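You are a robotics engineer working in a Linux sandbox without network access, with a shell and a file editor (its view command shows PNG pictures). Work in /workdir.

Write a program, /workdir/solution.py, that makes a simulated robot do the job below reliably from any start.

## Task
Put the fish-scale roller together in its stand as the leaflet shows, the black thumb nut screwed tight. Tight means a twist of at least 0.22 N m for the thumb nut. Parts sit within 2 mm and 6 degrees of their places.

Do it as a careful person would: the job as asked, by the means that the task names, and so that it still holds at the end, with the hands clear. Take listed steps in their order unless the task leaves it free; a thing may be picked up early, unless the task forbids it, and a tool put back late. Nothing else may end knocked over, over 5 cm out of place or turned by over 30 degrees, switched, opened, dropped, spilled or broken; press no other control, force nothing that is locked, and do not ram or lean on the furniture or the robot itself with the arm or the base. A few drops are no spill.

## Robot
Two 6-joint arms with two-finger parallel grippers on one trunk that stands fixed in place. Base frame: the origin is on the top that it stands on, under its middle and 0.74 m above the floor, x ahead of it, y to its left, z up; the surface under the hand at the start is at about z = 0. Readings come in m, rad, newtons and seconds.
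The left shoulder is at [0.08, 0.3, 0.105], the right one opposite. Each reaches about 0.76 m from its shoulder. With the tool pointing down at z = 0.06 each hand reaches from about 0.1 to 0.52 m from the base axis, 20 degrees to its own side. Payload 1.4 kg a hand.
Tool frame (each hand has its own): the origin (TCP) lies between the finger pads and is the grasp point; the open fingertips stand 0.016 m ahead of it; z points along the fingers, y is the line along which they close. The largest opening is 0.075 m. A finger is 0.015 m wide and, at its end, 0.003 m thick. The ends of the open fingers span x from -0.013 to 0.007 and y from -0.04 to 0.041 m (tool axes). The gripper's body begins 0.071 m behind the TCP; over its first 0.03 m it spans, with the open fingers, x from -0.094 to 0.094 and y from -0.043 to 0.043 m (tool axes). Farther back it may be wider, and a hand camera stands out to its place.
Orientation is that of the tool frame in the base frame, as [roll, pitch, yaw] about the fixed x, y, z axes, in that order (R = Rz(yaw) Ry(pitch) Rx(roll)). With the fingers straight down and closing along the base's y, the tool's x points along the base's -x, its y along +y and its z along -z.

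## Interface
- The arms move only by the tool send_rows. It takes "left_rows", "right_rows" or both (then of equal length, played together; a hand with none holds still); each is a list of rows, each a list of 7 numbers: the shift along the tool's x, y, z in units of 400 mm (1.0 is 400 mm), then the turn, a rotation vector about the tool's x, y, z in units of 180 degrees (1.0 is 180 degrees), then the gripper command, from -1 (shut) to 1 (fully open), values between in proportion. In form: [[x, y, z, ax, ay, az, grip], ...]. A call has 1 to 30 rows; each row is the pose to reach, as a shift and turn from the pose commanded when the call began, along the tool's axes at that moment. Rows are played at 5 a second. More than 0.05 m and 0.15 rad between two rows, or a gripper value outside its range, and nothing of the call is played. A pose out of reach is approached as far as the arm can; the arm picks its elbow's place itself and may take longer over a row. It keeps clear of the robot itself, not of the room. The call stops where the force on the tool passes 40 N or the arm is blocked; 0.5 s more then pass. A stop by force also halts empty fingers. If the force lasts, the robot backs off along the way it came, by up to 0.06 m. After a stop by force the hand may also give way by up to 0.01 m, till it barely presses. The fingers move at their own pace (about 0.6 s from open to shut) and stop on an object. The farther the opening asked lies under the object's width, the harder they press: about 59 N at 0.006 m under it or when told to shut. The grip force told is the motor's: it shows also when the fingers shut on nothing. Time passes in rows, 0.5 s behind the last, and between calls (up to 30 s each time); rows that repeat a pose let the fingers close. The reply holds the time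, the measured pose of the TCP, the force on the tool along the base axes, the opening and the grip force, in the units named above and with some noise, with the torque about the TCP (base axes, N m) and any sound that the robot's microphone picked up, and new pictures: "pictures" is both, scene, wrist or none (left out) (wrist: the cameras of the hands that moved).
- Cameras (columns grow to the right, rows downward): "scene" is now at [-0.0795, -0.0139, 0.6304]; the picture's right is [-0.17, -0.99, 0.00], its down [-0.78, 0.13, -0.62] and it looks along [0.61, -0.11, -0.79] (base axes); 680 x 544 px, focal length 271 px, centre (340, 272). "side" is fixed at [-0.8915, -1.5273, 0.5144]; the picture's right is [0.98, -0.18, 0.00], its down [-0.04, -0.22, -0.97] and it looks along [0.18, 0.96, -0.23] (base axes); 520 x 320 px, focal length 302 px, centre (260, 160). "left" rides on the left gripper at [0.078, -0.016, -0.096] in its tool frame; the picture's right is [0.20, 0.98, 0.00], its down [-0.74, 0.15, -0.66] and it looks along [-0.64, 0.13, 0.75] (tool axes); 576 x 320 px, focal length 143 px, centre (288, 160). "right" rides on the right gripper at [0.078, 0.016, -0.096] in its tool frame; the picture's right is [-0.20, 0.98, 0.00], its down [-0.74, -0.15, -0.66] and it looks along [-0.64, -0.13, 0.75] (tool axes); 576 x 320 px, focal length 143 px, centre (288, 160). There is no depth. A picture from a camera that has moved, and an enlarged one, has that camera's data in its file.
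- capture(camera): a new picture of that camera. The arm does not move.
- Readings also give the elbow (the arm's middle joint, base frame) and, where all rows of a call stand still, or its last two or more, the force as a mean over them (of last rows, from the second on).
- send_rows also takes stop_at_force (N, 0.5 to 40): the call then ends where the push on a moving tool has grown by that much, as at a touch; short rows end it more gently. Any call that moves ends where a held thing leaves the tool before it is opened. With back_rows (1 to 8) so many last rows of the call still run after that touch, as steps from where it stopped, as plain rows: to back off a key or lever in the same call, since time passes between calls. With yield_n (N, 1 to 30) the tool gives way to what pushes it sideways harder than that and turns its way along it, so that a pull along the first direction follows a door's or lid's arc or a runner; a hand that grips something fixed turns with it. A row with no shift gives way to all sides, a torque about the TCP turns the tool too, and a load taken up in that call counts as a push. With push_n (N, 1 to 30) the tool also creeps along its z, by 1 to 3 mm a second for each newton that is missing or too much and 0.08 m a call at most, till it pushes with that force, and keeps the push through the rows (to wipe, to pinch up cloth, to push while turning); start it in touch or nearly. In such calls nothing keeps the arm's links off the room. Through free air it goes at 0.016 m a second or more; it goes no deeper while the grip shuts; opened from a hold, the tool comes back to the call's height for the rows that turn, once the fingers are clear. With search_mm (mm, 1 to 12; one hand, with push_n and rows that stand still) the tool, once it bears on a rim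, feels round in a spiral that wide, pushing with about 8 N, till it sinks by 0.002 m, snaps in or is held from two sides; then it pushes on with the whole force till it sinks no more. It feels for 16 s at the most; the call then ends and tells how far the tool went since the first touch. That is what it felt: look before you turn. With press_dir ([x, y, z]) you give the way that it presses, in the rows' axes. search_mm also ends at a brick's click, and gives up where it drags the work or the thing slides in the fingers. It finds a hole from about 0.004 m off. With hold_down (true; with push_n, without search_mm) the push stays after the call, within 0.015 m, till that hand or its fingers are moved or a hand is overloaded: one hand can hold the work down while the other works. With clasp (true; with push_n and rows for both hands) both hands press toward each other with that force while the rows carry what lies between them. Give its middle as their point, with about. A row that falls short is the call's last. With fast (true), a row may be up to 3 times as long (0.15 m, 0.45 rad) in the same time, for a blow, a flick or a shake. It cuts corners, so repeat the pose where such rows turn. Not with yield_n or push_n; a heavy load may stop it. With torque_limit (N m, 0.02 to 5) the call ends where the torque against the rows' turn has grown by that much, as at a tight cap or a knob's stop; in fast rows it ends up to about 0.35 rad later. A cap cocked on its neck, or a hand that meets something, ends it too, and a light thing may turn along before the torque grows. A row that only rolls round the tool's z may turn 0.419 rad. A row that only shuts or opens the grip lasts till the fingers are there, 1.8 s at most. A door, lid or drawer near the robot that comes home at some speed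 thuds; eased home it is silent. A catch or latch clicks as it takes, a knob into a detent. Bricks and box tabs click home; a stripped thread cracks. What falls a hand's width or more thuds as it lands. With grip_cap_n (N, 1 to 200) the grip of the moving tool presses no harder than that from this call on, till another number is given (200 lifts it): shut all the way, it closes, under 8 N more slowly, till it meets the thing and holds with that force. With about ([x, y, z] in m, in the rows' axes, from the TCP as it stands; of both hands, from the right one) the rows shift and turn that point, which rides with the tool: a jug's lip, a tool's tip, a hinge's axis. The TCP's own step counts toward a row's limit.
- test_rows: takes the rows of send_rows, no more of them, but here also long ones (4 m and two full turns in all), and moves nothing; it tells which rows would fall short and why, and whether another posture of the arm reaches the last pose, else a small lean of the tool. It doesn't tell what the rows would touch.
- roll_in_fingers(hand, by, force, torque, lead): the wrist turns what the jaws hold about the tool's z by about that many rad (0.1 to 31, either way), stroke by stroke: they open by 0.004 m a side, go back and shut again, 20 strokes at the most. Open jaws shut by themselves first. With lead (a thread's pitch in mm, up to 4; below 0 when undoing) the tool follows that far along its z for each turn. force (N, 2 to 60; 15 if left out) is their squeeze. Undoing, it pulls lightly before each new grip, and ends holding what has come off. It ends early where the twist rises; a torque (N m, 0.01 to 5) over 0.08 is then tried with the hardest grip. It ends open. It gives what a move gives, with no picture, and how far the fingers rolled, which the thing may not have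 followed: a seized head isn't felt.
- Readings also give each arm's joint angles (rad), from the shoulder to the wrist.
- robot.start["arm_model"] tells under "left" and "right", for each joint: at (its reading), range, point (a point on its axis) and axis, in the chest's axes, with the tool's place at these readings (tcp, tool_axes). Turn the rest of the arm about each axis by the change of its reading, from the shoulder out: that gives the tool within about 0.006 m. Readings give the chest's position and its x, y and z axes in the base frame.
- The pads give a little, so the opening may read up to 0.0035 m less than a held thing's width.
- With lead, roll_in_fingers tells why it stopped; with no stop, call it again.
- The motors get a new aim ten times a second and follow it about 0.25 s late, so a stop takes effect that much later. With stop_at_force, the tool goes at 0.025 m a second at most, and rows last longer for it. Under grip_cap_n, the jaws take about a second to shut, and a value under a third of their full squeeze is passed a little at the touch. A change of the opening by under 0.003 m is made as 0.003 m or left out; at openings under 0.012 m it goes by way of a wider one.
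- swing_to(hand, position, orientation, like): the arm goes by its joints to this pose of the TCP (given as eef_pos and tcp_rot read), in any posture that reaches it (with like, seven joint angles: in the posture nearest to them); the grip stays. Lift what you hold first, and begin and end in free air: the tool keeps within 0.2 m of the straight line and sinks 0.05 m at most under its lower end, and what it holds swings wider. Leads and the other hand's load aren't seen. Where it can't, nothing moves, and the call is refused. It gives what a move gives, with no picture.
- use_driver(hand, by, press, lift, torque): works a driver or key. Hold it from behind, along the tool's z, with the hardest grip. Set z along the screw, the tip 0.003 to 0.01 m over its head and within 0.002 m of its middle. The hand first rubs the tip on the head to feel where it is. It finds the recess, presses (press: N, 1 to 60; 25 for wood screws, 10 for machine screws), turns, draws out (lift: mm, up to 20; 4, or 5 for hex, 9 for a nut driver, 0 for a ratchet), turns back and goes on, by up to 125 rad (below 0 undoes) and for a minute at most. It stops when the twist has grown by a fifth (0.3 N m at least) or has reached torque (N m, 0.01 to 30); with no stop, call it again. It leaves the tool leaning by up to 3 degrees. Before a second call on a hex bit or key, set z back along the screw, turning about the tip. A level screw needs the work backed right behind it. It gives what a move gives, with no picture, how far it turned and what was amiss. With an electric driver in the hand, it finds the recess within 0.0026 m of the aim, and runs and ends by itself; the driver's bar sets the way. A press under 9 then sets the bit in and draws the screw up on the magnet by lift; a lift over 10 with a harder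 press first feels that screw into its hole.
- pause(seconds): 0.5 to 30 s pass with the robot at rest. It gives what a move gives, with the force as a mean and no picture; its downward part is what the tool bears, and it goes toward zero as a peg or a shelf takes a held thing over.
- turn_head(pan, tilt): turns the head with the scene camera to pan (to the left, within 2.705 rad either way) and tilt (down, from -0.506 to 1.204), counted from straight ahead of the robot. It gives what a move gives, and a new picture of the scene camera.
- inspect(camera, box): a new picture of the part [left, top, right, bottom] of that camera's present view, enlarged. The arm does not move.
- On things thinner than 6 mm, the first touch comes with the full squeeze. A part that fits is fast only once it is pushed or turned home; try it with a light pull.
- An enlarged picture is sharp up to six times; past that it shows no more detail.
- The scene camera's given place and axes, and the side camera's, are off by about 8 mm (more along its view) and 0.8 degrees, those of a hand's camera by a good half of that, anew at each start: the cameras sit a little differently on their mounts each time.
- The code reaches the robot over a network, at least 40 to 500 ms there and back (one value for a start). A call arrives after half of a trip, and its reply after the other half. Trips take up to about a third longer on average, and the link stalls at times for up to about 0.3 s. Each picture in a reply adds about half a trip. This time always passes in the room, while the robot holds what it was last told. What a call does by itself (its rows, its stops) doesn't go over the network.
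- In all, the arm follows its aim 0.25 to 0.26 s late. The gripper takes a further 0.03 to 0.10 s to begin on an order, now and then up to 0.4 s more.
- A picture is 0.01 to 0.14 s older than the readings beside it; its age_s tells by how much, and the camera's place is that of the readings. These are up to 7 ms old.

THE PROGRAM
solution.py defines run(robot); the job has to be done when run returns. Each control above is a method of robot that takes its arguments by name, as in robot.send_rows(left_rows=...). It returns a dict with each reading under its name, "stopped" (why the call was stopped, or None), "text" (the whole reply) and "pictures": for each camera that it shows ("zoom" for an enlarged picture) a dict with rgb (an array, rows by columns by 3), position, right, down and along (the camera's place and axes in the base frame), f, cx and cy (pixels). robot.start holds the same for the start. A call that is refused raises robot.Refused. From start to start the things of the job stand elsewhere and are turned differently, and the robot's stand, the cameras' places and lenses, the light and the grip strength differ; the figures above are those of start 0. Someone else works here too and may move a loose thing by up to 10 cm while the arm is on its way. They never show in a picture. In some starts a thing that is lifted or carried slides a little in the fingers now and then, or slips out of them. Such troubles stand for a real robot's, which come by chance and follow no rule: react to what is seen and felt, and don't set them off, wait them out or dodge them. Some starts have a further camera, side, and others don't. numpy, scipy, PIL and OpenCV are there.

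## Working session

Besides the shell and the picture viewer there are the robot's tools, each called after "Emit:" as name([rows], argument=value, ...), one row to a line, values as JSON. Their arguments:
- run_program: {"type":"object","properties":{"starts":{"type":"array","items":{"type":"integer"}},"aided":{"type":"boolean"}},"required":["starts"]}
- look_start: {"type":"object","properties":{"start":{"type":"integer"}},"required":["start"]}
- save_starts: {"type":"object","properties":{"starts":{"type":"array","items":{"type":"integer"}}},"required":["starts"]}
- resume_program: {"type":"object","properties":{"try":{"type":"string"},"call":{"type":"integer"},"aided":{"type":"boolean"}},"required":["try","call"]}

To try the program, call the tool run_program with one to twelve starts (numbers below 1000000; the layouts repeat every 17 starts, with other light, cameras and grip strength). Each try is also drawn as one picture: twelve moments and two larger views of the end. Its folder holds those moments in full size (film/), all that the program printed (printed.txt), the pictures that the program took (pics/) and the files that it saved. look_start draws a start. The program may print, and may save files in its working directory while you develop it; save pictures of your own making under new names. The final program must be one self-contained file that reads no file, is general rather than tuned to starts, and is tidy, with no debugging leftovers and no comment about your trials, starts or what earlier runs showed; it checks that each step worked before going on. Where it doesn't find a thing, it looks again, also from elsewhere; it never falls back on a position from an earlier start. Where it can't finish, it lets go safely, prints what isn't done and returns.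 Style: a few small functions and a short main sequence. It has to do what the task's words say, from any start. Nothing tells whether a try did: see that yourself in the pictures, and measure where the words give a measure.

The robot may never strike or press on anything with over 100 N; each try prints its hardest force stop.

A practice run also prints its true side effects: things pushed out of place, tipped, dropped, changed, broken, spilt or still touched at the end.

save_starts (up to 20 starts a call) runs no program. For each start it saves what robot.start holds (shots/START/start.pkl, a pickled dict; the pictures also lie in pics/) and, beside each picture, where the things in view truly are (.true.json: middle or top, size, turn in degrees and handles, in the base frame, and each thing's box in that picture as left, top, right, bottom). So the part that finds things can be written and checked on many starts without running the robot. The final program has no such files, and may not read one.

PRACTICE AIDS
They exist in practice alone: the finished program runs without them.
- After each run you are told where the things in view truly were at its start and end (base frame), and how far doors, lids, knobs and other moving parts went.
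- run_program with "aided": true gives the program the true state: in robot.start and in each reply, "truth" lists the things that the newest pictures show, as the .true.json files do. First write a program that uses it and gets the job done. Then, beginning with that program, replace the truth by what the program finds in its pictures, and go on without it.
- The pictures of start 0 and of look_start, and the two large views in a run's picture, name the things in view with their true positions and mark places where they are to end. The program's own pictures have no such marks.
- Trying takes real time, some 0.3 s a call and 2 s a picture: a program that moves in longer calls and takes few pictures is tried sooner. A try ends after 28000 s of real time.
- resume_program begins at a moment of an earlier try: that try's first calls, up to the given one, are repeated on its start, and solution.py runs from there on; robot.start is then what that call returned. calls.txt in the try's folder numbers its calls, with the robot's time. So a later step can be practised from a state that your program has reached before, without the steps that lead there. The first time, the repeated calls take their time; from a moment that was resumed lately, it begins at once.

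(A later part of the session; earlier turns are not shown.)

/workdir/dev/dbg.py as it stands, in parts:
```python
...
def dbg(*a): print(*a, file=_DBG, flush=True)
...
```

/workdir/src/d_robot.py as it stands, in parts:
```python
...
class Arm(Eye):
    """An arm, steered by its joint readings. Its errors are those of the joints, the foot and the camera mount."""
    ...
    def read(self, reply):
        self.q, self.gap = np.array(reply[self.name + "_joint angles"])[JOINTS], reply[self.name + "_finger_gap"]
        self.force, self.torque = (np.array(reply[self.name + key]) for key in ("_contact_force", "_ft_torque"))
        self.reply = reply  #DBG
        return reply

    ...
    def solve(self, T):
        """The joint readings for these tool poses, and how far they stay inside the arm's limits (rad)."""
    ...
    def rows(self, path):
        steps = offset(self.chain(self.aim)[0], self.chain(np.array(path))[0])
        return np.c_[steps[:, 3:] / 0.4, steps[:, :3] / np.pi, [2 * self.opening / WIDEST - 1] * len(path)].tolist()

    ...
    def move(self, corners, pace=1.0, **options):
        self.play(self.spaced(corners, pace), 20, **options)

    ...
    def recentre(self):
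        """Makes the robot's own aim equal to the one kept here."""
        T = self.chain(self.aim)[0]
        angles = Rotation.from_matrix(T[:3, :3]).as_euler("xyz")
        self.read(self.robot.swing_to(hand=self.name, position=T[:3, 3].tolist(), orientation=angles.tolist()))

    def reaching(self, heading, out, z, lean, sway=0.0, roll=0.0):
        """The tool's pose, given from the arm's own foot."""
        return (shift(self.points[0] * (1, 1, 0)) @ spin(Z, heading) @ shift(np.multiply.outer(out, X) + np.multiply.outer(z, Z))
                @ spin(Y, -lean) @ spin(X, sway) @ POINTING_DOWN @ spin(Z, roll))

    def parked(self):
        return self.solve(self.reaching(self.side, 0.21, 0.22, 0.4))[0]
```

```bash
cd /workdir; cat src/h_handling.py dev/e8.py dev/dbg.py dev/mk.sh dev/ed.py dev/v.py
```

```text
# ---------------------------------------------------------------- picking and placing

PAD = np.array([0, 0, 0.008])  # where the fingers hold a thing, in the tool's frame
LEANS = np.arange(-130, 131, 10) * DEG
YAWS = np.arange(36) * 10 * DEG
HOVER = 0.05
SOCKET_RIM, SHAFT_TIP = 45 * MM, 176 * MM


def grips(part):
    """Every way to hold a part, as the tool's pose in its frame, by band, lean and yaw."""
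    return shift(np.outer(part.bands[:, 1], Z))[:, None, None] @ spin(Z, YAWS) @ spin(Y, -LEANS)[:, None] @ POINTING_DOWN @ shift(-PAD)


def awkwardness(bench, arm, tools, gaps, rises):
    """How cramped the arm is at these tool poses (by band first), raised by each of the rises; infinite if they are impossible."""
    cost = np.zeros(tools.shape[:-2])
    for rise in rises:
        q, room = arm.solve(shift(Z * rise) @ tools)
        cost += np.where(room > 0.05, np.exp(-room.clip(0) / 0.06), np.inf)
        for band, gap in enumerate(gaps):
            open_ = np.isfinite(cost[band])
            if open_.any():
                risk = bench.risk(arm, q[band][open_], min(gap, WIDEST))
                cost[band][open_] += np.where(risk < 1.3, risk, np.inf)
    return cost


def pick_costs(bench, arm, part):
    """The cost of each grip on the part where it lies, and how wide the fingers best open for it."""
    rooms = np.array([0.024, 0.012])
    costs = np.array([awkwardness(bench, arm, part.T @ grips(part), part.bands[:, 0] + room, (0, HOVER)) for room in rooms])
    return costs.min(0), part.bands[:, :1, None] + rooms[costs.argmin(0)]


def entry(part):
    """The height of the rim or tip over which a part goes to its seat."""
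    return SOCKET_RIM if part.seat < SOCKET_RIM else SHAFT_TIP


def drop_costs(bench, arm, part, tools, widths):
    """The cost of letting go at these tool poses, and how far above them that is best done."""
    drops = np.array([1.5, 5, 9, 16, 26] if part.turns == 0 else [1.5]) * MM
    costs = np.array([awkwardness(bench, arm, tools, widths + 0.006, [drop]) + (drop / 0.02) ** 2 for drop in drops])
    return costs.min(0), drops[costs.argmin(0)]


def seat_costs(bench, arm, part):
    """The cost of each grip for bringing the part to its seat."""
    tools = bench.stand.T @ shift(Z * part.seat) @ grips(part)
    cost = drop_costs(bench, arm, part, tools, part.bands[:, 0])[0]
    cost += awkwardness(bench, arm, tools, part.bands[:, 0] + 0.02, [entry(part) - part.seat + 0.02])
    return cost + np.where(LEANS > -0.2, 0.5 * (LEANS - 0.3) ** 2, np.inf)[:, None] + 0.3 * np.arange(len(part.bands))[:, None, None]


def best_turned(cost, part):
    """The least cost among the grips that differ only by a turn of the part onto itself."""
    folds = 4 if part.turns == 4 else len(YAWS)
    return np.tile(cost.reshape(*cost.shape[:2], folds, -1).min(2), folds)


def plan(bench, part):
    """The arm, the grip and the opening with which the part best goes to its seat."""
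    options = []
    for arm in bench.arms:
        cost, openings = pick_costs(bench, arm, part)
        total = cost + best_turned(seat_costs(bench, arm, part), part)
        best = np.unravel_index(total.argmin(), total.shape)
        dbg("plan", part.name, arm.name, f"{total.min():.2f} pick {cost[best]:.2f}/{cost.min():.2f} band {best[0]} lean {LEANS[best[1]] / DEG:.0f} open {openings[best]:.3f}")  #DBG
        options.append((total.min(), arm, grips(part)[best], part.bands[best[0], 0], openings[best]))
    return min(options, key=lambda option: option[0])


def check_hold(bench, arm):
    """Measures how the part sits in the fingers. Gives the picture, which also shows what lies just under it."""
    part, T = arm.load, arm.tool() @ arm.hold
    view = arm.look(apply(T, np.r_[part.points, [Z * -0.018]]), 0.005)
    T = measure(bench, part, [view], T, 0.006) if arm.gap > 0.004 else None
    if T is None:
        raise Trouble(f"the {part.name} is not in the fingers")
    arm.hold = inv(arm.tool()) @ T
    return view


def pick(bench, arm, part, grip, width, opening):
    bench.travel(arm, arm.solve(shift(Z * HOVER) @ part.T @ grip)[0])
    arm.opening = min(opening, WIDEST)
    for rise in (0.025, 0, 0, 0):
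        T = measure(bench, part, [arm.look(apply(part.T, part.points), 0.015)], part.T, 0.012)
        if T is None:
            raise Trouble(f"the {part.name} is not where it was")
        part.T = T
        if np.linalg.norm(offset(part.T @ grip, arm.tool())[3:]) < 1.5 * MM:
            break
        arm.ease(shift(Z * rise) @ part.T @ grip, stop_at_force=25)
        dbg("  down", offset(shift(Z * rise) @ part.T @ grip, arm.tool()) * U, arm.force)  #DBG
    arm.grip(0)
    dbg("  gripped", arm.gap, width, arm.force, arm.reply[arm.name + "_grasp_force"])  #DBG
    arm.load, arm.hold, part.T = part, inv(arm.tool()) @ part.T, None
    arm.ease(shift(Z * HOVER) @ arm.tool(), settle=False)
    check_hold(bench, arm)


def squared_up(T, seat, turns):
    """The seat's pose, turned about its axis as near to T as the part's shape allows."""
    D = inv(seat) @ T
    yaw = np.arctan2(D[1, 0] - D[0, 1], D[0, 0] + D[1, 1])
    return seat @ spin(Z, np.round(yaw / (np.pi / 2)) * np.pi / 2 if turns == 4 else yaw)


def find_seat(bench, arm, part, close):
    """Measures where the part has to go: by the stand for the handle, else by the roller as far as it is built."""
    built, handle, stand = bench.parts[:bench.parts.index(part)], bench.parts[0], bench.stand
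    if not built:
        T = measure(bench, stand, [arm.look(apply(stand.T, stand.points[-4:]), 0.01), arm.look(apply(stand.T, Z * SOCKET_RIM), 0.03)], stand.T, 0.015)
        if T is None:
            raise Trouble("the stand is not where it was")
        return T @ shift(Z * part.seat)
    shape = Shape([Solid(solid.points + Z * (p.seat - handle.seat)) for p in built for solid in p.shape.solids],
                  [lines + Z * (p.seat - handle.seat) for p in built for lines in p.shape.creases[:1]])
    view = arm.look(apply(handle.T, np.outer((0.07, 0.145), Z)), 0.03)
    T = measure(bench, handle, [view, close], handle.T, 0.008, (0.02, 0.02, 0.02, 0.003, 0.003, 0.003), shape, built)
    if T is None:
        raise Trouble("the roller is not where it was")
    for p in built:
        p.T = T @ shift(Z * (p.seat - handle.seat))
    return T @ shift(Z * (part.seat - handle.seat))


def carry_over(bench, arm):
    """Brings the held part above its seat."""
    part = arm.load
    turns = spin(Z, YAWS[::9] if part.turns == 4 else YAWS)
    tools, rise = (bench.stand.T @ shift(Z * part.seat) @ turns @ inv(arm.hold))[None], entry(part) - part.seat + 0.02
    cost = drop_costs(bench, arm, part, tools, np.array([arm.gap]))[0] + awkwardness(bench, arm, tools, [arm.gap + 0.02], [rise])
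    q = arm.solve(shift(Z * rise) @ tools[0])[0]
    cost = cost[0] + 0.1 * np.square(q - arm.SQUARE)[:, 4:].sum(1)
    if np.isinf(cost.min()):
        raise Trouble(f"the {part.name} cannot be put in as it is held")
    bench.travel(arm, q[cost.argmin()])


def line_up(bench, arm, gap):
    """Centres the held part over its seat, this far above the entry. Gives the seat's pose."""
    part = arm.load
    for _ in range(5):
        seat = find_seat(bench, arm, part, check_hold(bench, arm))
        T = arm.tool() @ arm.hold
        seat = squared_up(T, seat, part.turns)
        over = seat @ shift(Z * (entry(part) - part.seat + gap))
        miss = offset(over, T)
        dbg("  line up", miss * U, arm.force)  #DBG
        if np.linalg.norm(miss[3:5]) < 0.8 * MM and abs(miss[5]) < 3 * MM and np.linalg.norm(miss[:3]) < 1.5 * DEG:
            break
        arm.ease(over @ inv(arm.hold))
    return seat


def let_go(arm, rise):
    arm.load.T, arm.load = arm.tool() @ arm.hold, None
    arm.grip(arm.gap + 0.02)
    arm.ease(shift(Z * rise) @ arm.tool(), step=0.008, settle=False)


def lower(bench, arm, seat, rises):
    """Lowers the held part along the seat's axis, stage by stage. Tells whether nothing held it up."""
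    for rise in rises:
        hold = arm.hold
        arm.ease(seat @ shift(Z * rise) @ inv(hold), 2.5 * MM, False, stop_at_force=25)
        check_hold(bench, arm)
        miss = offset(seat @ shift(Z * rise), arm.tool() @ arm.hold)
        dbg("  lower", round(rise, 4), (miss * U).round(1), arm.force)  #DBG
        if miss[5] > 4 * MM or np.linalg.norm(miss[3:5]) > 5 * MM or np.linalg.norm(miss[:2]) > 4 * DEG:
            return False
    return True


def insert(bench, arm):
    part = arm.load
    top = entry(part) - part.seat
    for _ in range(4):
        seat = line_up(bench, arm, 0.006)
        drop = drop_costs(bench, arm, part, (seat @ inv(arm.hold))[None, None], np.array([arm.gap]))[1].item()
        if lower(bench, arm, seat, [rise for rise in (top - 0.008, top - 0.022) if rise > drop + 0.004] + [drop]):
            return let_go(arm, SHAFT_TIP + 0.025 - arm.tool()[2, 3])
        arm.ease(seat @ shift(Z * (top + 0.01)) @ inv(arm.hold), settle=False)
    raise Trouble(f"the {part.name} does not go in")


def begin(robot):
    b=Bench(robot)
    for a in b.arms:
        a.recentre(); a.move([a.solve(a.reaching(0,0.3,0.22,0.4))[0],a.solve(a.reaching(0,0.21,0.22,0.4))[0],a.parked()])
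    for t in (b.stand,b.pan,b.leaflet,b.parts[0]): locate(b,t)
    calibrate(b)
    for t in (b.pan,b.leaflet,*b.parts): t.T=None; locate(b,t)
    return b
def run(robot):
    b=begin(robot)
    try:
      for p in b.parts:
        locate(b,p)
        cost,arm,*how=plan(b,p)
        for a in b.arms:
            if a is not arm: b.park(a)
        pick(b,arm,p,*how); carry_over(b,arm)
        if p.turns==8: snap(b,line_up(b,arm,.006)); return
        insert(b,arm); b.park(arm)
    except Trouble as e: print('trouble',p.name,e)
import pickle as _pickle
np.set_printoptions(precision=2, suppress=True, linewidth=190)
_DBG = open("dbg.txt", "w")
U = np.array([57.3] * 3 + [1000] * 3)
def dbg(*a): print(*a, file=_DBG, flush=True)
import os as _os, time as _time
_os.makedirs("m", exist_ok=True); _N=[0]; _T0=_time.time()
def keep(view, shape, T, screens, name):
    _N[0]+=1; p=dict(view.picture); p["rgb"]=cv2.imencode(".jpg",np.asarray(p["rgb"]),[1,98])[1]
    with open("views.pkl","ab") as f: _pickle.dump(dict(n=_N[0],p=p,C=view.T,T=T,name=name,eye=view.eye.name,uv=shape.edges(view,T,screens)[1],screens=[(s.points,P) for s,P in screens],
        tool=view.eye.tool() if view.eye.q is not None else None,gap=getattr(view.eye,"gap",0)),f)
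    return f"#{_N[0]} t{_time.time()-_T0:.0f}"
def snap(b, extra=None, name="state.pkl"):
    ts=(b.stand,b.pan,b.leaflet,*b.parts)
    _pickle.dump(dict(T=[t.T for t in ts],head=(b.head.mount,b.head.error),extra=extra,arms=[{**{k:v for k,v in vars(a).items() if k not in("robot","reply")},"load":ts.index(a.load) if a.load else None} for a in b.arms]),open(name,"wb"))
def unsnap(robot, path):
    D=_pickle.load(open("/workdir/runs/"+path,"rb")); st=robot.start; robot.start=_pickle.load(open("/workdir/shots/0/start.pkl","rb")); b=Bench(robot); robot.start=st
    ts=(b.stand,b.pan,b.leaflet,*b.parts); b.head.mount,b.head.error=D["head"]; b.head.f=robot.capture(camera="scene")["pictures"]["scene"]["f"]
    for t,T in zip(ts,D["T"]): t.T=T
    for a,d in zip(b.arms,D["arms"]): vars(a).update(d); a.load=None if d["load"] is None else ts[d["load"]]
    return b,D["extra"]
#!/bin/bash
# usage: mk.sh [experiment.py]  -> debug build of solution.py
cd /workdir; cat src/a_*.py dev/dbg.py src/[b-z]_*.py ${1:+dev/$1} > solution.py; python3 -m py_compile solution.py && wc -l solution.py
import glob
def P(p): return glob.glob('/workdir/src/'+p+'_*.py')[0]
def sub(p,a,b):
    s=open(P(p)).read(); assert a in s,(p,a); open(P(p),'w').write(s.replace(a,b))
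def cut(p,a,b,new):
    s=open(P(p)).read(); i=s.index(a); j=s.index(b,i) if b else len(s); open(P(p),'w').write(s[:i]+new+s[j:])
# v.py run n n n...  -> pics/a.png of logged views
from lib import *
def views(run):
    f=open(glob.glob(f'/workdir/runs/{run}')[-1]+'/views.pkl','rb'); out={}
    while True:
        try: d=pickle.load(f)
        except Exception: return out
        out[d['n']]=d
def view(d): return View(dict(d['p'],rgb=cv2.imdecode(d['p']['rgb'],1)),d['C'])
if __name__=='__main__':
    ims=[]
    for a in sys.argv[1:]:
        if not a.isdigit(): V=views(a); continue
        d=V[int(a)]; im=np.uint8((cv2.imdecode(d['p']['rgb'],1)/255)**.75*255)
        for u in d['uv'][::2]: cv2.circle(im,tuple(np.round(u*16).astype(int)),12,(255,0,0),-1,cv2.LINE_AA,4)
        if im.shape[0]>400: im=cv2.resize(im,(400,320),interpolation=cv2.INTER_AREA)
        else: im=im[:,88:488].copy()
        cv2.putText(im,a,(3,15),0,.5,(255,255,0)); ims.append(im)
    save(ims,'a',min(4,len(ims)))
```

```bash
cd /workdir; ls runs/016_start6 runs/016_start6/film; grep -v -e '^sight' -e '^search' runs/016_start6/dbg.txt | cut -c1-220 | tail -60; echo; grep -v -e '^sight' -e '^search' runs/016_start11/dbg.txt | cut -c1-220| tail -60
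```

```text
runs/016_start6:
calls.txt
dbg.txt
film
film.png
m
pics
printed.txt
solution.py
views.pkl

runs/016_start6/film:
00_0s.png
01_15s.png
02_44s.png
03_65s.png
04_88s.png
05_109s.png
06_123s.png
07_137s.png
08_180s.png
09_222s.png
10_279s.png
11_333s.png
  measure stand right 0.98 0.78 [ 0.1 -0.2  0.2  0.3  1.1 -2.1] #11 t152 #12 t152
  line up [  1.2    0.81  -0.3  -10.79   5.34   6.44] [-1.9 -4.5 -2.5]
  measure handle right 0.86 0.90 [-0.2 -0.2  6.5  2.6 -1.7  0.6] #13 t157
  measure stand right 0.98 0.70 [ 0.1 -0.3  0.   1.6  0.1 -2.4] #14 t158 #15 t158
  line up [ 0.52  0.56  6.46 -0.84  1.66 -4.27] [-0.5 -0.9 -1.4]
  measure handle right 0.84 0.90 [ 0.4  0.8  4.1  0.5 -0.6  0.3] #16 t163
  measure stand right 0.94 0.70 [ 0.  -0.3 -0.1  1.5 -0.2 -2.9] #17 t164 #18 t164
  line up [ 0.75  1.31  4.12 -1.67  0.71 -3.22] [-0.5 -0.1 -1.9]
  measure handle right 0.78 0.92 [ 0.5  0.8 -1.5 -0.9  0.7 -0.2] #19 t168
  measure stand right 0.96 0.70 [ 0.1 -0.4 -0.   1.7  0.5 -2.1] #20 t169 #21 t169
  line up [ 0.9   1.07 -1.37 -2.2   2.06 -2.6 ] [ 0.4  0.7 -1.1]
  measure handle right 0.80 0.99 [-0.4 -0.8 -8.7 -2.4  2.1 -0.7] #22 t173
  measure stand right 1.00 0.77 [-0.  -0.3  0.1  0.3  0.6 -2.5] #23 t174 #24 t174
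  line up [-0.38 -0.91 -8.83 -2.29  1.95 -0.07] [-0.6 -1.5 -2.9]
  measure handle right 0.84 0.88 [-0.1 -0.1  7.1  3.  -1.8  0.6] #25 t181
  lower 0.025 [-0.5 -0.4  6.9  3.9 -3.6  4.8] [-2.5 -2.6 -1.3]
  measure handle right 0.84 0.99 [ 0.  -0.2 -7.2 -2.7  2.1 -0.7] #26 t184
  measure stand right 0.98 0.74 [ 0.  -0.3  0.1  0.8  0.6 -2.6] #27 t185 #28 t185
  line up [ 0.18  0.34 -6.94 -3.34  3.61 -0.24] [-0.2 -0.5 -3.6]
  measure handle right 0.86 0.99 [ 0.1  0.2  0.5  0.1 -0.1  0. ] #29 t189
  measure stand right 0.97 0.80 [ 0.1 -0.2 -0.   1.3  0.5 -2.2] #30 t190 #31 t190
  line up [-0.12  0.27  0.72  1.03  1.04  0.03] [1.  0.8 0.4]
  measure handle right 0.83 0.99 [ 0.2  0.5  0.1 -0.3  0.1  0. ] #32 t194
  measure stand right 0.97 0.79 [ 0.1 -0.2 -0.1  2.   0.2 -2.1] #33 t196 #34 t196
  line up [ 0.32  0.48  0.19 -0.09  0.51 -0.26] [ 0.9  0.8 -1.5]
  measure handle right 0.84 0.87 [-0.2 -0.2  6.8  2.7 -1.7  0.7] #35 t199
  lower 0.025 [-0.5 -0.4  7.   4.  -1.8  3.8] [-0.1 -0.3 -1.1]
  measure handle right 0.80 0.85 [ 0.8  2.  -1.  -4.   2.   0. ] #36 t205
  lower 0.011 [-1.1  0.5  2.1  3.8 -0.5 12.5] [ 2.5 -0.6  0. ]
  measure handle right 0.88 0.85 [-0.1 -1.   4.1  4.2 -2.   0. ] #37 t209
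  measure stand right 0.99 0.80 [ 0.1 -0.3 -1.2  2.3 -0.6 -1.7] #38 t210 #39 t210
  line up [  0.03   0.95   6.03   2.99  -2.17 -13.2 ] [ 1.8  2.4 -5.7]
  measure handle right 0.82 0.86 [-1.2 -1.9  2.9  3.  -1.9  0. ] #40 t216
  measure stand right 0.99 0.80 [ 0.  -0.3 -5.1  0.4 -3.1 -2.6] #41 t217 #42 t217
  line up [ -1.24  -0.2    8.43   3.1   -2.5  -12.12] [ 1.6  1.7 -3.4]
  measure handle right 0.82 0.88 [-3.1 -4.   0.8  4.1 -2.9  0.4] #43 t223
  measure stand right 0.99 0.80 [  0.1  -0.4 -11.6  -2.2  -5.6  -1.9] #44 t224 #45 t224
  line up [ -2.67  -2.67   7.93   4.19  -3.36 -10.28] [ 2.3  2.3 -1.6]
  measure handle right 0.77 0.99 [ 0.7 -0.7 -5.5  3.2 -0.9  0.4] #46 t229
  measure stand right 0.99 0.81 [ -0.   -0.4 -14.5  -2.6  -8.   -1.7] #47 t230 #48 t230
  line up [ 0.8  -2.04 -3.59  7.49 -2.97  8.36] [ 0.1 -0.4 -0.4]
  measure handle right 0.76 0.99 [-1.6 -2.2 -0.   1.7 -1.2 -0.8] #49 t234
  measure stand right 0.99 0.78 [ -0.1  -0.2 -14.4  -3.4  -8.3  -2.8] #50 t235 #51 t235
  line up [-1.73 -2.51 -0.3   3.03 -1.48  1.15] [ 0.2 -0.9 -1.8]
  measure handle right 0.78 0.90 [-0.5 -0.7  1.  -0.4  0.1  0.2] #52 t242
  lower 0.025 [-0.9 -1.5  0.8  2.8 -1.1  6.2] [ 1.4 -2.  -1.2]
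  measure handle right 0.80 0.99 [-0.1 -0.2 -2.3  0.   0.1  0.1] #53 t244
  measure stand right 0.99 0.79 [ -0.1  -0.3 -14.3  -4.   -7.7  -1.7] #54 t245 #55 t245
  line up [-0.35 -0.53 -2.45  0.05 -1.47  6.07] [-0.6  0.5  0.3]
  measure handle right 0.80 0.99 [ 1.1  1.6  1.  -0.8  0.5  0.5] #56 t249
  measure stand right 0.99 0.78 [ -0.1  -0.3 -14.5  -2.4  -8.7  -1.5] #57 t250 #58 t250
  line up [1.05 1.28 1.22 0.95 2.84 2.57] [1.5 5.  2.1]
  measure handle right 0.79 0.99 [-1.1 -1.5 -0.3  1.1 -0.7 -0.6] #59 t254
  measure stand right 0.99 0.78 [ -0.1  -0.3 -14.4  -3.2  -8.1  -2.1] #60 t255 #61 t255
  line up [-0.93 -1.21 -0.46  0.49 -1.43 -1.29] [-0.3  1.3 -0.4]
  measure handle right 0.78 0.99 [ 0.2  0.2  0.1 -0.2  0.1  0.1] #62 t259
  measure stand right 0.99 0.78 [ -0.1  -0.3 -14.3  -3.5  -8.1  -1.8] #63 t260 #64 t260
  line up [0.03 0.1  0.23 0.39 0.11 0.36] [ 0.7  1.2 -2.1]
  measure handle right 0.76 0.88 [-0.4 -0.3  2.9  0.2 -0.4  0. ] #65 t263
  lower 0.025 [-0.8 -1.   2.7  2.6 -2.4  4.9] [-0.6  0.1 -0.9]

  measure handle right 0.85 0.90 [ 0.6 -0.   1.1 -1.6  2.1  0. ] #7 t128
  down [ 0.    0.13  0.07  0.53  0.34 -0.12] [-0.5  0.9 -0.3]
  measure handle right 0.86 0.90 [ 0.6 -0.2  2.1  1.4  1.6  0.3] #8 t132
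  down [-0.11  0.05  0.16 -0.55  0.33 -0.27] [-0.2 -0.4 -0.4]
  gripped 0.0308 0.032 [-0.3 -0.5 -0.4] 35.8
  measure handle right 0.86 0.98 [-0.5 -0.6 -1.9 -0.  -1.5  0.3] #9 t140
  measure handle right 0.88 0.97 [ 0.   0.1  0.1 -0.   0.3  0.1] #10 t146
  measure stand right 1.00 0.84 [-0.8  0.6 -1.  -6.2 -3.1 -4. ] #11 t147 #12 t147
  line up [-1.56  0.32  1.87  0.61 -3.65 10.61] [-0.8 -3.1 -1.7]
  measure handle right 0.88 0.89 [-0.   0.2 -0.2 -0.2 -0.2 -0. ] #13 t153
  measure stand right 1.00 0.76 [-0.8  0.4 -1.1 -4.5 -3.9 -2.3] #14 t154 #15 t154
  line up [-0.26  0.08  0.08  1.43 -0.5  -5.61] [ 0.  -2.1 -2.4]
  measure handle right 0.87 0.88 [-0.1  0.  -0.3 -0.1 -0.4 -0. ] #16 t158
  measure stand right 1.00 0.75 [-0.8  0.5 -1.  -5.1 -2.8 -3.4] #17 t160 #18 t160
  line up [-0.9  -0.28 -0.37  1.2  -2.89 -4.77] [-0.7 -2.8 -1.8]
  measure handle right 0.89 0.88 [ 0.4 -0.2  2.1  0.6  2.1  0.4] #19 t164
  measure stand right 1.00 0.76 [-0.6  0.4 -1.1 -4.2 -3.6 -2.4] #20 t166 #21 t166
  line up [-0.33 -0.51  2.34 -0.02  0.81 -4.45] [1.6 4.6 0.4]
  measure handle right 0.88 0.89 [-0.2 -0.  -0.6 -0.1 -0.7 -0.1] #22 t170
  measure stand right 1.00 0.76 [-0.8  0.4 -1.1 -4.9 -3.2 -2.8] #23 t171 #24 t171
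  line up [-0.87 -0.07 -0.38  1.07 -3.44 -2.71] [0.3 4.7 0.2]
  measure handle right 0.86 0.88 [-0.1  0.1  0.3  0.  -0.   0. ] #25 t179
  lower 0.025 [ 1.5  0.6  0.1 -1.7  5.2  9.9] [1.4 4.3 2.4]
  measure handle right 0.86 0.96 [-0.4  0.3 -1.5 -0.6 -1.6 -0.3] #26 t182
  measure stand right 1.00 0.84 [-0.8  0.5 -1.1 -5.  -4.6 -2.4] #27 t184 #28 t184
  line up [-0.01  0.45 -1.44 -1.78 -0.59  7.86] [1.  8.3 1.9]
  measure handle right 0.87 0.88 [-0.1 -0.1  0.3  0.1  0.1  0. ] #29 t188
  measure stand right 1.00 0.82 [-0.8  0.5 -1.  -5.  -2.8 -3.5] #30 t189 #31 t189
  line up [-0.5  -0.34 -0.02  3.63 -1.53 -1.97] [-1.  -1.5 -1.8]
  measure handle right 0.88 0.97 [ 0.1 -0.  -0.1 -0.   0.   0. ] #32 t193
  measure stand right 1.00 0.80 [-0.7  0.3 -1.2 -4.  -3.7 -2.4] #33 t194 #34 t194
  line up [ 0.18  0.01  0.08 -1.15 -1.07  1.64] [-1.3 -2.3 -1.6]
  measure handle right 0.86 0.92 [ 0.1  0.  -0.4 -0.1 -0.3 -0.1] #35 t198
  measure stand right 1.00 0.79 [-0.7  0.4 -1.2 -4.6 -4.3 -2.1] #36 t202 #37 t202
  line up [-0.03 -0.09 -0.64 -0.25  0.52 -2.68] [-0.9 -3.9 -3.3]
  measure handle right 0.84 0.85 [ 0.4 -0.1  1.6  0.4  1.8  0.3] #38 t205
  lower 0.025 [ 0.7  0.   1.7 -0.2  3.3 -0. ] [0.7 5.2 0.2]
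  measure handle right 0.82 0.81 [ 0.5 -0.2  1.4  0.6  1.8  0.4] #39 t209
  lower 0.011 [ 1.1  0.3  1.7 -0.4  4.3  5. ] [1.4 4.3 0.1]
  measure handle right 0.86 0.98 [-0.6  0.1 -2.4 -0.9 -2.5 -0.6] #40 t213
  measure stand right 1.00 0.83 [-0.7  0.4 -1.2 -4.5 -3.6 -2.3] #41 t214 #42 t214
  line up [-0.45  0.2  -2.13 -0.53 -2.61  5.93] [ -2.2 -11.   -4.3]
  measure handle right 0.86 0.97 [ 0.3  0.2 -0.1 -0.2  0.2  0. ] #43 t218
  measure stand right 1.00 0.83 [-0.7  0.4 -1.  -4.9 -2.8 -2.7] #44 t219 #45 t219
  line up [ 0.58  0.44  0.1  -1.16  1.38  3.55] [ 0.1 -2.8 -1.6]
  measure handle right 0.87 0.98 [-0.  -0.  -0.   0.   0.1 -0. ] #46 t223
  measure stand right 1.00 0.82 [-0.7  0.4 -1.1 -4.8 -3.5 -2.8] #47 t224 #48 t224
  line up [ 0.12  0.01  0.05  0.12 -0.69  0.92] [-0.6 -1.5 -0.8]
  measure handle right 0.88 0.86 [ 0.1  0.1 -0.2 -0.2 -0.1 -0. ] #49 t228
  lower 0.025 [ 0.6  0.2 -0.2 -0.6  1.3  4.3] [ 0.6  0.  -0.9]
  measure handle right 0.84 0.98 [ 0.2 -0.   0.2  0.1  0.5  0.1] #50 t230
  measure stand right 1.00 0.82 [-0.8  0.4 -1.  -5.1 -2.3 -2.8] #51 t231 #52 t231
  line up [-0.22 -0.18 -0.04  0.89 -0.72 -0.5 ] [-0.1  1.2 -0.9]
  measure handle right 0.83 0.98 [-0.   0.  -0.1 -0.  -0.1  0. ] #53 t235
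  measure stand right 1.00 0.80 [-0.7  0.3 -1.2 -4.2 -3.9 -2.4] #54 t236 #55 t236
  line up [-0.   -0.1  -0.04 -0.71  0.06 -0.23] [ 0.3 -0.5 -1.9]
  measure handle right 0.87 0.83 [-0.  -0.   0.7  0.1  0.5  0.1] #56 t240
  lower 0.025 [-0.1  0.   0.9 -0.8  0.9 -1.4] [ 1.4  4.1 -0.5]
  measure handle right 0.83 0.79 [ 0.5 -0.1  1.   0.4  1.5  0.3] #57 t244
  lower 0.011 [ 0.9  0.2  1.4 -1.3  3.3  4.3] [ 0.6 -1.4 -0.9]
```

```bash
cd /workdir/dev; python3 v.py '016*6' 10 13 16 22 25 26 35 36 '016*11' 53 56 57 55
```

```text
(no output)
```

View /workdir/pics/a.png

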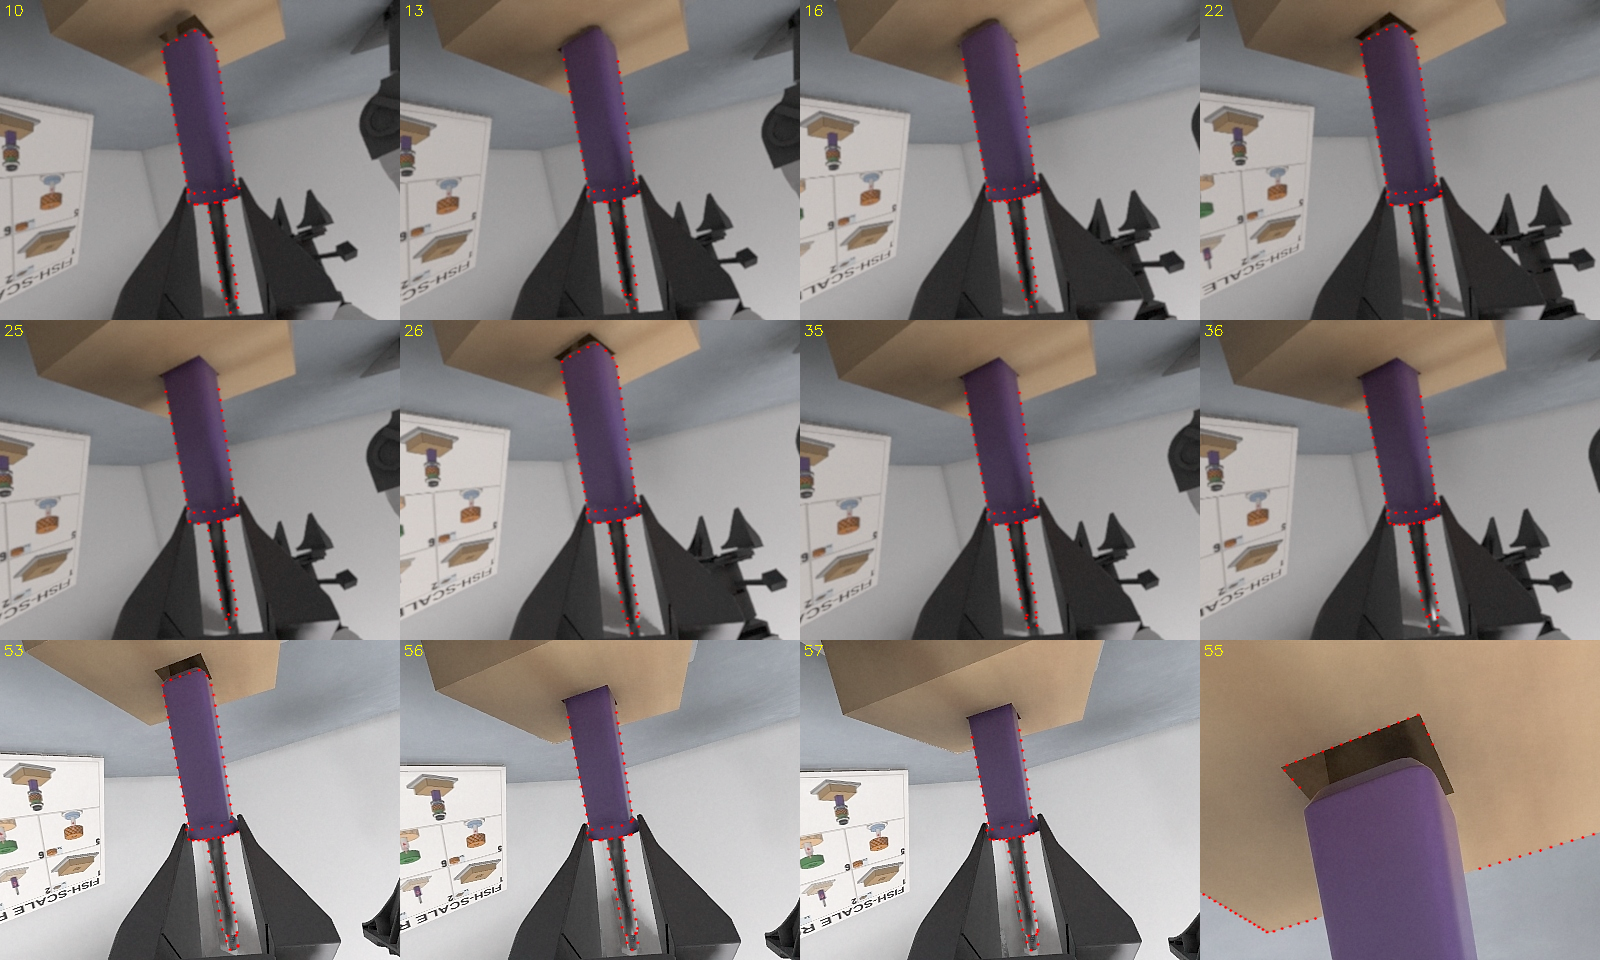

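```bash
cd /workdir/dev; for f in e3.py e4.py e5.py; do echo "== $f"; cat $f | cut -c1-200; done; ls ../runs/005_start3 ../runs/006_start3 ../runs/007_start3; cat lib.py
```

```text
== e3.py
def run(robot):
    g=Rig(robot); g.calibrate(); L,R=g.L,g.R
    for A in (R,L):
        A.go(A.at_([0.27,A.pt[0,1]*0.9,0.12],0.0))
        for gr in (1,0,-0.9):
            A.grip=gr; A.goq(A.cmd,hold=3)
            keep('own',A.look(apply(A.T,[0,0,-0.005]),0.045),side=A.side,T=A.T,gap=A.gap)
        A.grip=1; A.goq(A.cmd,hold=3)
    R.go(R.at_([0.2,-0.45,0.2],0.4))
    eye=g.cam[:3,3]
    for A,p in((L,np.array([0.36,0.1,0.22])),):
      for axis in ([0,1,0],[0,-1,0],[1,0,0],[-1,0,0]):
        best=None; d=unit(eye-p)
        R0=Rot.align_vectors([d],[axis])[0].as_matrix()
        for a in np.arange(0,6.28,0.1):
            Rm=turn(d*a)@R0; T=pose(Rm,p-Rm@[0,0,-0.05]); q,room=A.solve(T)
            if Rm[2,2]<0.1 and (best is None or room>best[0]): best=(room,T)
        print(axis,best[0])
        if best[0]>0:
            A.go(A.at_([0.3,0.2,0.25],0.6)); A.go(best[1]); keep('side',g.look(p,0.12),T=A.T,axis=axis,gap=A.gap)
            keep('sidez',g.look(A.T[:3,3],0.04),T=A.T,axis=axis,gap=A.gap)
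    for i,(dx,dy,dz) in enumerate([(0,0,0),(0.02,0,-0.02),(0,0.02,0.02),(0.003,-0.002,0)]):
        q,_=L.solve(L.at_(g.S[:3,3]+[dx,dy,0.16+dz],0.4)); L.goq(q); settle(L,q,i)
    pickle.dump(LOG,open('log.pkl','wb'))
== e4.py
def run(robot):
    g=Rig(robot); L,R=g.L,g.R; rng=np.random.default_rng(1)
    t=truth(robot.start,'roller stand')[0]; g.S=pose(turn(UP*np.radians(t['yaw'])),[*t['centre'][:2],0.045])
    L.sync(); R.sync(); g.sight(g); data=[]
    for A in (L,R):
        if A is R: L.go(L.at_([0.2,0.5,0.2],0.35)); R.go(R.at_([0.3,-0.3,0.22],0.5))
        else: L.go(L.at_([0.3,0.25,0.2],0.35))
        k=0
        while k<26:
            if A is L: p=g.S[:3,3]+rng.uniform([-0.1,-0.15,0.06],[0.1,0.1,0.2])
            else: p=rng.uniform([0.1,-0.2,0.09],[0.35,0.15,0.24])
            if p[0]>0.38 or (p[0]>0.26 and p[1]<0.08 and p[2]<0.2) or np.hypot(p[0],p[1])<0.2: continue
            T=A.at_(p,rng.uniform(-0.3,0.9),rng.uniform(-1.5,1.5),rng.uniform(-0.5,0.5)); q,room=A.solve(T)
            if room<0.06: continue
            Y=apply(inv(moved(T@A.mount,A.shift))@g.S,rect(55,55,0)); uv=Y[:,:2]/Y[:,2:]*A.f
            if Y[:,2].min()<0.06 or abs(uv[:,0]).max()>260 or abs(uv[:,1]).max()>145 or ((abs(uv[:,0])<110)&(uv[:,1]>-25)).any() or uv[:,0].min()*uv[:,0].max()<0 and uv[:,1].max()>-20: continue
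            if unit((T@A.mount)[:3,3]-g.S[:3,3])[2]<0.45: continue
            path=[A.fk(x) for x in np.linspace(A.cmd,q,10)]
            pts=np.array([apply(P,[[0,0,0.016],[0.1,0,-0.1],[-0.1,0,-0.05]]) for P in path]).reshape(-1,3)
            if pts[:,2].min()<0.07 or ((pts[:,0]>0.36)&(pts[:,1]<0.08)&(pts[:,2]<0.19)).any() or pts[:,0].max()>0.45: continue
            r=test(A,q); dbg('test',A.side,q,{a:b for a,b in r.items() if a not in('truth','pictures') and (k==0 or a=='text')})
            if 'short' in r['text']: continue
            q0=A.q.copy(); r=A.goq(q); k+=1
            if abs(A.q-q).max()>0.05: dbg('LAG',A.q-q,r['text']); A.cmd=A.q.copy(); A.sync()
            v=A.look(g.S[:3,3],0.1); best=(0,)
            T,_=slide(STAND,v,g.S,0.05)
            for RR in((16,10,6,3,2),(30,20,12,6,3,2)):
                U,ql,H=fit(STAND,[v],T,RR); U,ql,H=fit(STAND_TOP,[v],U,(3,2,2))
                if ql>best[0]: best=(ql,U,H)
            ql,U,H=best; dbg('q',ql)
            if ql>0.9:
                data.append(dict(side=A.side,q=A.q.copy(),q0=q0,cmd=A.cmd.copy(),Sc=inv(v.T)@U,H=H,F=A.F,M=A.M,Tr=A.Tr,C=place(v.raw)))
                if k<9:
                    cov=np.linalg.inv(H+np.eye(6))+np.diag(np.square([0.002]*3+[0.0006]*3))
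                    g.obs.append((A,A.q.copy(),inv(v.T)@U,np.linalg.inv(np.linalg.cholesky(cov)))); g.adjust()
    pickle.dump(dict(data=data,t=t,start={k:v for k,v in robot.start.items() if k!='pictures'},scene=g.obs[0][2:] ,head=g.head),open('log.pkl','wb'))
== e5.py
def run(robot):
    head=Head(robot); arms=[Arm(robot,n) for n in('left','right')]
    for a in arms:
        a.recentre(); a.move([a.solve(a.reaching(0,0.3,0.22,0.4))[0],a.solve(a.reaching(0,0.21,0.22,0.4))[0],a.parked()])
    r=robot.capture(camera='scene'); p=r['pictures']['scene']; v=View(p,head.camera())
    uv=v.project(np.array([t['centre'] for t in r['truth'] if t['name'] in('roller stand','roller handle','stitch disc','narrow spacer','scale drum','wide spacer','thumb nut')]))
    lo=(uv.min(0)-55).astype(int); hi=uv.max(0)+55; Z6=[]
    for x in range(lo[0],int(hi[0]),115):
        for y in range(lo[1],int(hi[1]),92):
            z=robot.inspect(camera='scene',box=[x,y,x+115,y+92])['pictures']['zoom']; z=dict(z); z['rgb']=cv2.imencode('.jpg',z['rgb'],[1,97])[1]; Z6.append(z)
    _pickle.dump(dict(p=p,Z=Z6,truth=r['truth'],start=robot.start),open('log.pkl','wb'))
    H=[]; L,R=arms
    R.move([R.solve(R.reaching(-0.3,0.45,0.25,0.7))[0]])
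    for a in arms:
        for s in [1]*14+[-1]*22+[1]*14:
            a.move([a.aim+0.003*s]); H.append((a.name,a.aim,a.q,a.force,a.torque))
    S=[]; rng=np.random.default_rng(int(abs(head.mount[0,3])*1e5))
    while len(S)<70:
        T=L.reaching(rng.uniform(-1.9,0.3),rng.uniform(0.08,0.36),rng.uniform(0.01,0.22),rng.uniform(-0.5,1.2),rng.uniform(-.8,.8),rng.uniform(-2,2)); q,room=L.solve(T)
        if room>0.05:
            path=L.spaced([q]); path=path[np.linspace(0,len(path)-1,min(len(path),30)).round().astype(int)]
            ok=L.allows([q]); S.append((path,ok,L.said))
    _pickle.dump(dict(H=H,S=S),open('exp.pkl','wb'))
../runs/005_start3:
calls.txt
film.png
log.pkl
printed.txt
solution.py

../runs/006_start3:
calls.txt
dbg.txt
film.png
printed.txt
solution.py

../runs/007_start3:
calls.txt
dbg.txt
film.png
log.pkl
printed.txt
solution.py
import pickle,json,sys,glob
from PIL import Image
def load_src(*names):
    for n in names:
        for f in sorted(glob.glob(f'/workdir/src/{n}_*.py')): exec(compile(open(f).read(),f,'exec'),globals())
load_src('a','b','c')
np.set_printoptions(precision=2,suppress=True,linewidth=170)
U=np.array([57.3]*3+[1000]*3)
def draw(view,items,scale=1,screens=()):
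    im=cv2.resize((view.rgb*255).astype(np.uint8),None,fx=scale,fy=scale,interpolation=cv2.INTER_CUBIC)
    for shape,T,col in items:
        for u in shape.edges(view,T,screens)[1]: cv2.circle(im,tuple(np.round(((u+0.5)*scale-0.5)*16).astype(int)),10,col,-1,cv2.LINE_AA,4)
    return im
def save(ims,name='a',cols=2):
    h=max(i.shape[0] for i in ims); w=max(i.shape[1] for i in ims)
    ims=[np.pad(i,((0,h-i.shape[0]),(0,w-i.shape[1]),(0,0))) for i in ims]
    while len(ims)%cols: ims.append(ims[0]*0)
    Image.fromarray(np.vstack([np.hstack(ims[i:i+cols]) for i in range(0,len(ims),cols)])).save(f'/workdir/pics/{name}.png')
def things(s): return json.load(open(f'/workdir/shots/{s}/pics/000_scene.true.json'))['things']
def tpose(t,z=0): return pose(Z*t['yaw']*DEG,[*t['centre'][:2],z])
def hull_lines(shape,view,T):
    M=inv(view.T)@T
    return [view.pixels(apply(M,x)) for x in [loop(s.points[cv2.convexHull(view.pixels(apply(M,s.points)).astype(np.float32),returnPoints=False)[:,0]]) for s in shape.solids]+shape.creases]
def sdist(S,E,n):
    a=S[:,0];d=S[:,1]-a; t=(((E[:,None]-a)*d).sum(2)/(d*d).sum(1).clip(1e-9)).clip(0,1)
    D=E[:,None]-(a+t[...,None]*d); j=(D*D).sum(2).argmin(1); D=D[np.arange(len(E)),j]
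    return np.linalg.norm(D,axis=1)*np.sign((D*n).sum(1))
def joint(make,th,ths,items,poses,psig,reaches=(8,5,3,2,2)):
    th=np.array(th,float); th0=th.copy(); P0=[p.copy() for p in poses]; n=len(th); ths=np.array(ths,float); psig=np.array(psig)
    for reach in reaches:
        rows=[];rs=[];ws=[];gs=[]; sh=make(th); shs=[make(th+0.03*e) for e in np.eye(n)]
        for v,k,scr in items:
            T=poses[k]; P,uv,nn=sh.edges(v,T,scr)
            if len(P)<8: continue
            g=np.argmin([abs(sdist(S,uv,nn)) for S in hull_lines(sh,v,T)],0)
            d,w=nearest_edges(v,uv,nn,reach); Jm=np.zeros((len(d),n+6*len(poses))); Jm[:,n+6*k:n+6*k+6]=edge_rates(v,T,P,nn)
            S0=hull_lines(sh,v,T)
            for i in range(n):
                S=hull_lines(shs[i],v,T)
                for gi in np.unique(g): Jm[g==gi,i]=-(sdist(S[gi],uv[g==gi],nn[g==gi])-sdist(S0[gi],uv[g==gi],nn[g==gi]))/0.03
            rows.append(Jm);rs.append(d);ws.append(w);gs.append(g)
        Jm,d,w,g=map(np.concatenate,(rows,rs,ws,gs)); Pm=np.diag(1/np.square(np.r_[ths,np.tile(psig,len(poses))]))
        x0=np.r_[th-th0,np.concatenate([offset(a,b) for a,b in zip(P0,poses)])]; x=np.zeros(len(x0))
        for sc in np.geomspace(reach/1.5,max(0.5,reach/5),6):
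            u=w/(1+((d-Jm@x)/sc)**2)**2/(4*sc*sc); H=Jm.T@(Jm*u[:,None]); x=np.linalg.solve(H+Pm,Jm.T@(u*d)-Pm@x0)
        th+=x[:n]; poses=[moved(p,x[n+6*k:n+6*k+6]) for k,p in enumerate(poses)]
    r=d-Jm@x
    print('th',th.round(2).tolist(),'\nsd',np.sqrt(np.diag(inv(H+Pm)))[:n].round(2).tolist(),'\ninliers by group',{int(i):round(float(np.mean((abs(r[g==i])<0.7)*(w[g==i]>0.2))),2) for i in np.unique(g)})
    return th,poses
```

```bash
cd /workdir/dev; cat > e9.py <<'E'
def run(robot):
    arms=[Arm(robot,n) for n in('left','right')]; rng=np.random.default_rng(1); H=[]
    for a in arms:
        a.recentre(); a.move([a.solve(a.reaching(0,0.3,0.22,0.4))[0],a.solve(a.reaching(0,0.21,0.22,0.4))[0],a.parked()])
    L,R=arms
    def go(paths,tag):
        r=robot.send_rows(**{a.name+'_rows':a.rows(p) for a,p in zip(arms,paths)})
        for a,p in zip(arms,paths):
            a.read(r); a.aim=p[-1]; H.append((a.name,tag,np.array(p),a.q,a.force,a.torque,r[a.name+'_eef_pos'],r[a.name+'_tcp_rot'],r['t']))
    for k,(ol,orr) in enumerate(((0.21,0.5),(0.28,0.35))):
        L.move([L.solve(L.reaching(0.6,ol,0.2,0.3))[0]]); R.move([R.solve(R.reaching(-0.9,orr,0.2,0.9))[0]])
        base=[a.aim for a in arms]
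        for i in range(50):
            go([[b+np.clip(a.aim-b+rng.normal(size=6)*0.009,-.03,.03)] for a,b in zip(arms,base)],('step',k))
        for i in range(16):
            go([np.linspace(a.aim,b+rng.normal(size=6)*0.04,9)[1:] for a,b in zip(arms,base)],('ramp',k))
            if i%4==0: go([[a.aim]*5 for a in arms],('wait',k))
    _pickle.dump(H,open('exp.pkl','wb')); dbg(H[-1])
E
./mk.sh e9.py
```

```text
1020 solution.py
```

Emit:
run_program(starts=[6,11,3], aided=true)

```text
start 6: the program ran to its end; ended at 191 s after 154 calls; force stops 0; side effects: none; picture: runs/017_start6/film.png
truly, at the start (base frame, m): roller stand middle [0.263, 0.157, 0.023], turned 11.0 degrees; roller handle middle [0.392, -0.167, 0.09], turned 62.0 degrees; stitch disc middle [0.332, -0.166, 0.022], turned -83.0 degrees; narrow spacer middle [0.254, -0.071, 0.023], turned -83.0 degrees; scale drum middle [0.139, -0.184, 0.022], turned 73.0 degrees; wide spacer middle [0.127, -0.093, 0.015], turned -122.0 degrees; stitch disc middle [0.318, -0.062, 0.022], turned -83.0 degrees; thumb nut middle [0.22, -0.22, 0.018], turned 64.0 degrees; roller pan middle [0.306, -0.124, 0.016], turned -83.0 degrees; leaflet middle [0.601, 0.12, 0.133], turned -84.0 degrees; sprinkles jar middle [0.295, -0.635, 0.035], turned -91.0 degrees
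truly, at the end (base frame, m): roller stand middle [0.263, 0.157, 0.023], turned 11.0 degrees; roller handle middle [0.392, -0.167, 0.09], turned 62.0 degrees; stitch disc middle [0.332, -0.166, 0.022], turned -83.0 degrees; narrow spacer middle [0.254, -0.071, 0.023], turned -83.0 degrees; scale drum middle [0.139, -0.184, 0.022], turned 73.0 degrees; wide spacer middle [0.127, -0.093, 0.015], turned -122.0 degrees; stitch disc middle [0.318, -0.062, 0.022], turned -83.0 degrees; thumb nut middle [0.22, -0.22, 0.018], turned 64.0 degrees; sprinkles jar middle [0.295, -0.635, 0.035], turned -91.0 degrees

start 11: the program ran to its end; ended at 185 s after 154 calls; force stops 0; side effects: none; picture: runs/017_start11/film.png
truly, at the start (base frame, m): roller stand middle [0.282, 0.282, 0.023], turned -125.0 degrees; roller handle middle [0.269, -0.155, 0.09], turned -101.0 degrees; stitch disc middle [0.333, -0.154, 0.022], turned -99.0 degrees; narrow spacer middle [0.285, -0.04, 0.023], turned -99.0 degrees; scale drum middle [0.143, -0.033, 0.013], turned 68.0 degrees; wide spacer middle [0.141, -0.202, 0.017], turned 143.0 degrees; stitch disc middle [0.349, -0.05, 0.022], turned -99.0 degrees; thumb nut middle [0.182, -0.116, 0.018], turned -3.0 degrees; roller pan middle [0.32, -0.106, 0.016], turned -99.0 degrees; leaflet middle [0.664, 0.11, 0.133], turned -98.0 degrees; sprinkles jar middle [0.155, -0.566, 0.035], turned -104.0 degrees
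truly, at the end (base frame, m): roller stand middle [0.282, 0.282, 0.023], turned -125.0 degrees; roller handle middle [0.269, -0.155, 0.09], turned -101.0 degrees; stitch disc middle [0.333, -0.154, 0.022], turned -99.0 degrees; narrow spacer middle [0.285, -0.04, 0.023], turned -99.0 degrees; scale drum middle [0.143, -0.033, 0.013], turned 68.0 degrees; wide spacer middle [0.141, -0.202, 0.017], turned 143.0 degrees; stitch disc middle [0.349, -0.05, 0.022], turned -99.0 degrees; thumb nut middle [0.182, -0.116, 0.018], turned -3.0 degrees; sprinkles jar middle [0.155, -0.566, 0.035], turned -104.0 degrees

start 3: the program ran to its end; ended at 178 s after 154 calls; force stops 0; side effects: none; picture: runs/017_start3/film.png
truly, at the start (base frame, m): roller stand middle [0.221, 0.172, 0.023], turned -23.0 degrees; roller handle middle [0.566, 0.039, 0.016], turned 13.0 degrees; stitch disc middle [0.388, -0.12, 0.022], turned -77.0 degrees; narrow spacer middle [0.301, -0.032, 0.023], turned -77.0 degrees; scale drum middle [0.24, -0.245, 0.02], turned -5.0 degrees; wide spacer middle [0.293, -0.2, 0.02], turned 100.0 degrees; stitch disc middle [0.364, -0.017, 0.022], turned -77.0 degrees; thumb nut middle [0.131, -0.034, 0.01], turned -49.0 degrees; leaflet middle [0.58, 0.273, 0.133], turned -79.0 degrees; roller pan middle [0.358, -0.08, 0.016], turned -77.0 degrees; sprinkles jar middle [0.379, -0.568, 0.035], turned -82.0 degrees; pond cake middle [0.41, 0.25, -0.221], turned -77.0 degrees; garnish pan middle [0.482, -0.062, -0.247], turned -77.0 degrees
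truly, at the end (base frame, m): roller stand middle [0.221, 0.172, 0.023], turned -23.0 degrees; roller handle middle [0.566, 0.039, 0.016], turned 13.0 degrees; stitch disc middle [0.388, -0.12, 0.022], turned -77.0 degrees; narrow spacer middle [0.301, -0.032, 0.023], turned -77.0 degrees; scale drum middle [0.24, -0.245, 0.02], turned -5.0 degrees; wide spacer middle [0.293, -0.2, 0.02], turned 100.0 degrees; stitch disc middle [0.364, -0.017, 0.022], turned -77.0 degrees; thumb nut middle [0.131, -0.034, 0.01], turned -49.0 degrees; sprinkles jar middle [0.379, -0.568, 0.035], turned -82.0 degrees; leaflet middle [0.58, 0.273, 0.133], turned -79.0 degrees; fin pan middle [0.337, 0.562, -0.226], turned -77.0 degrees
```

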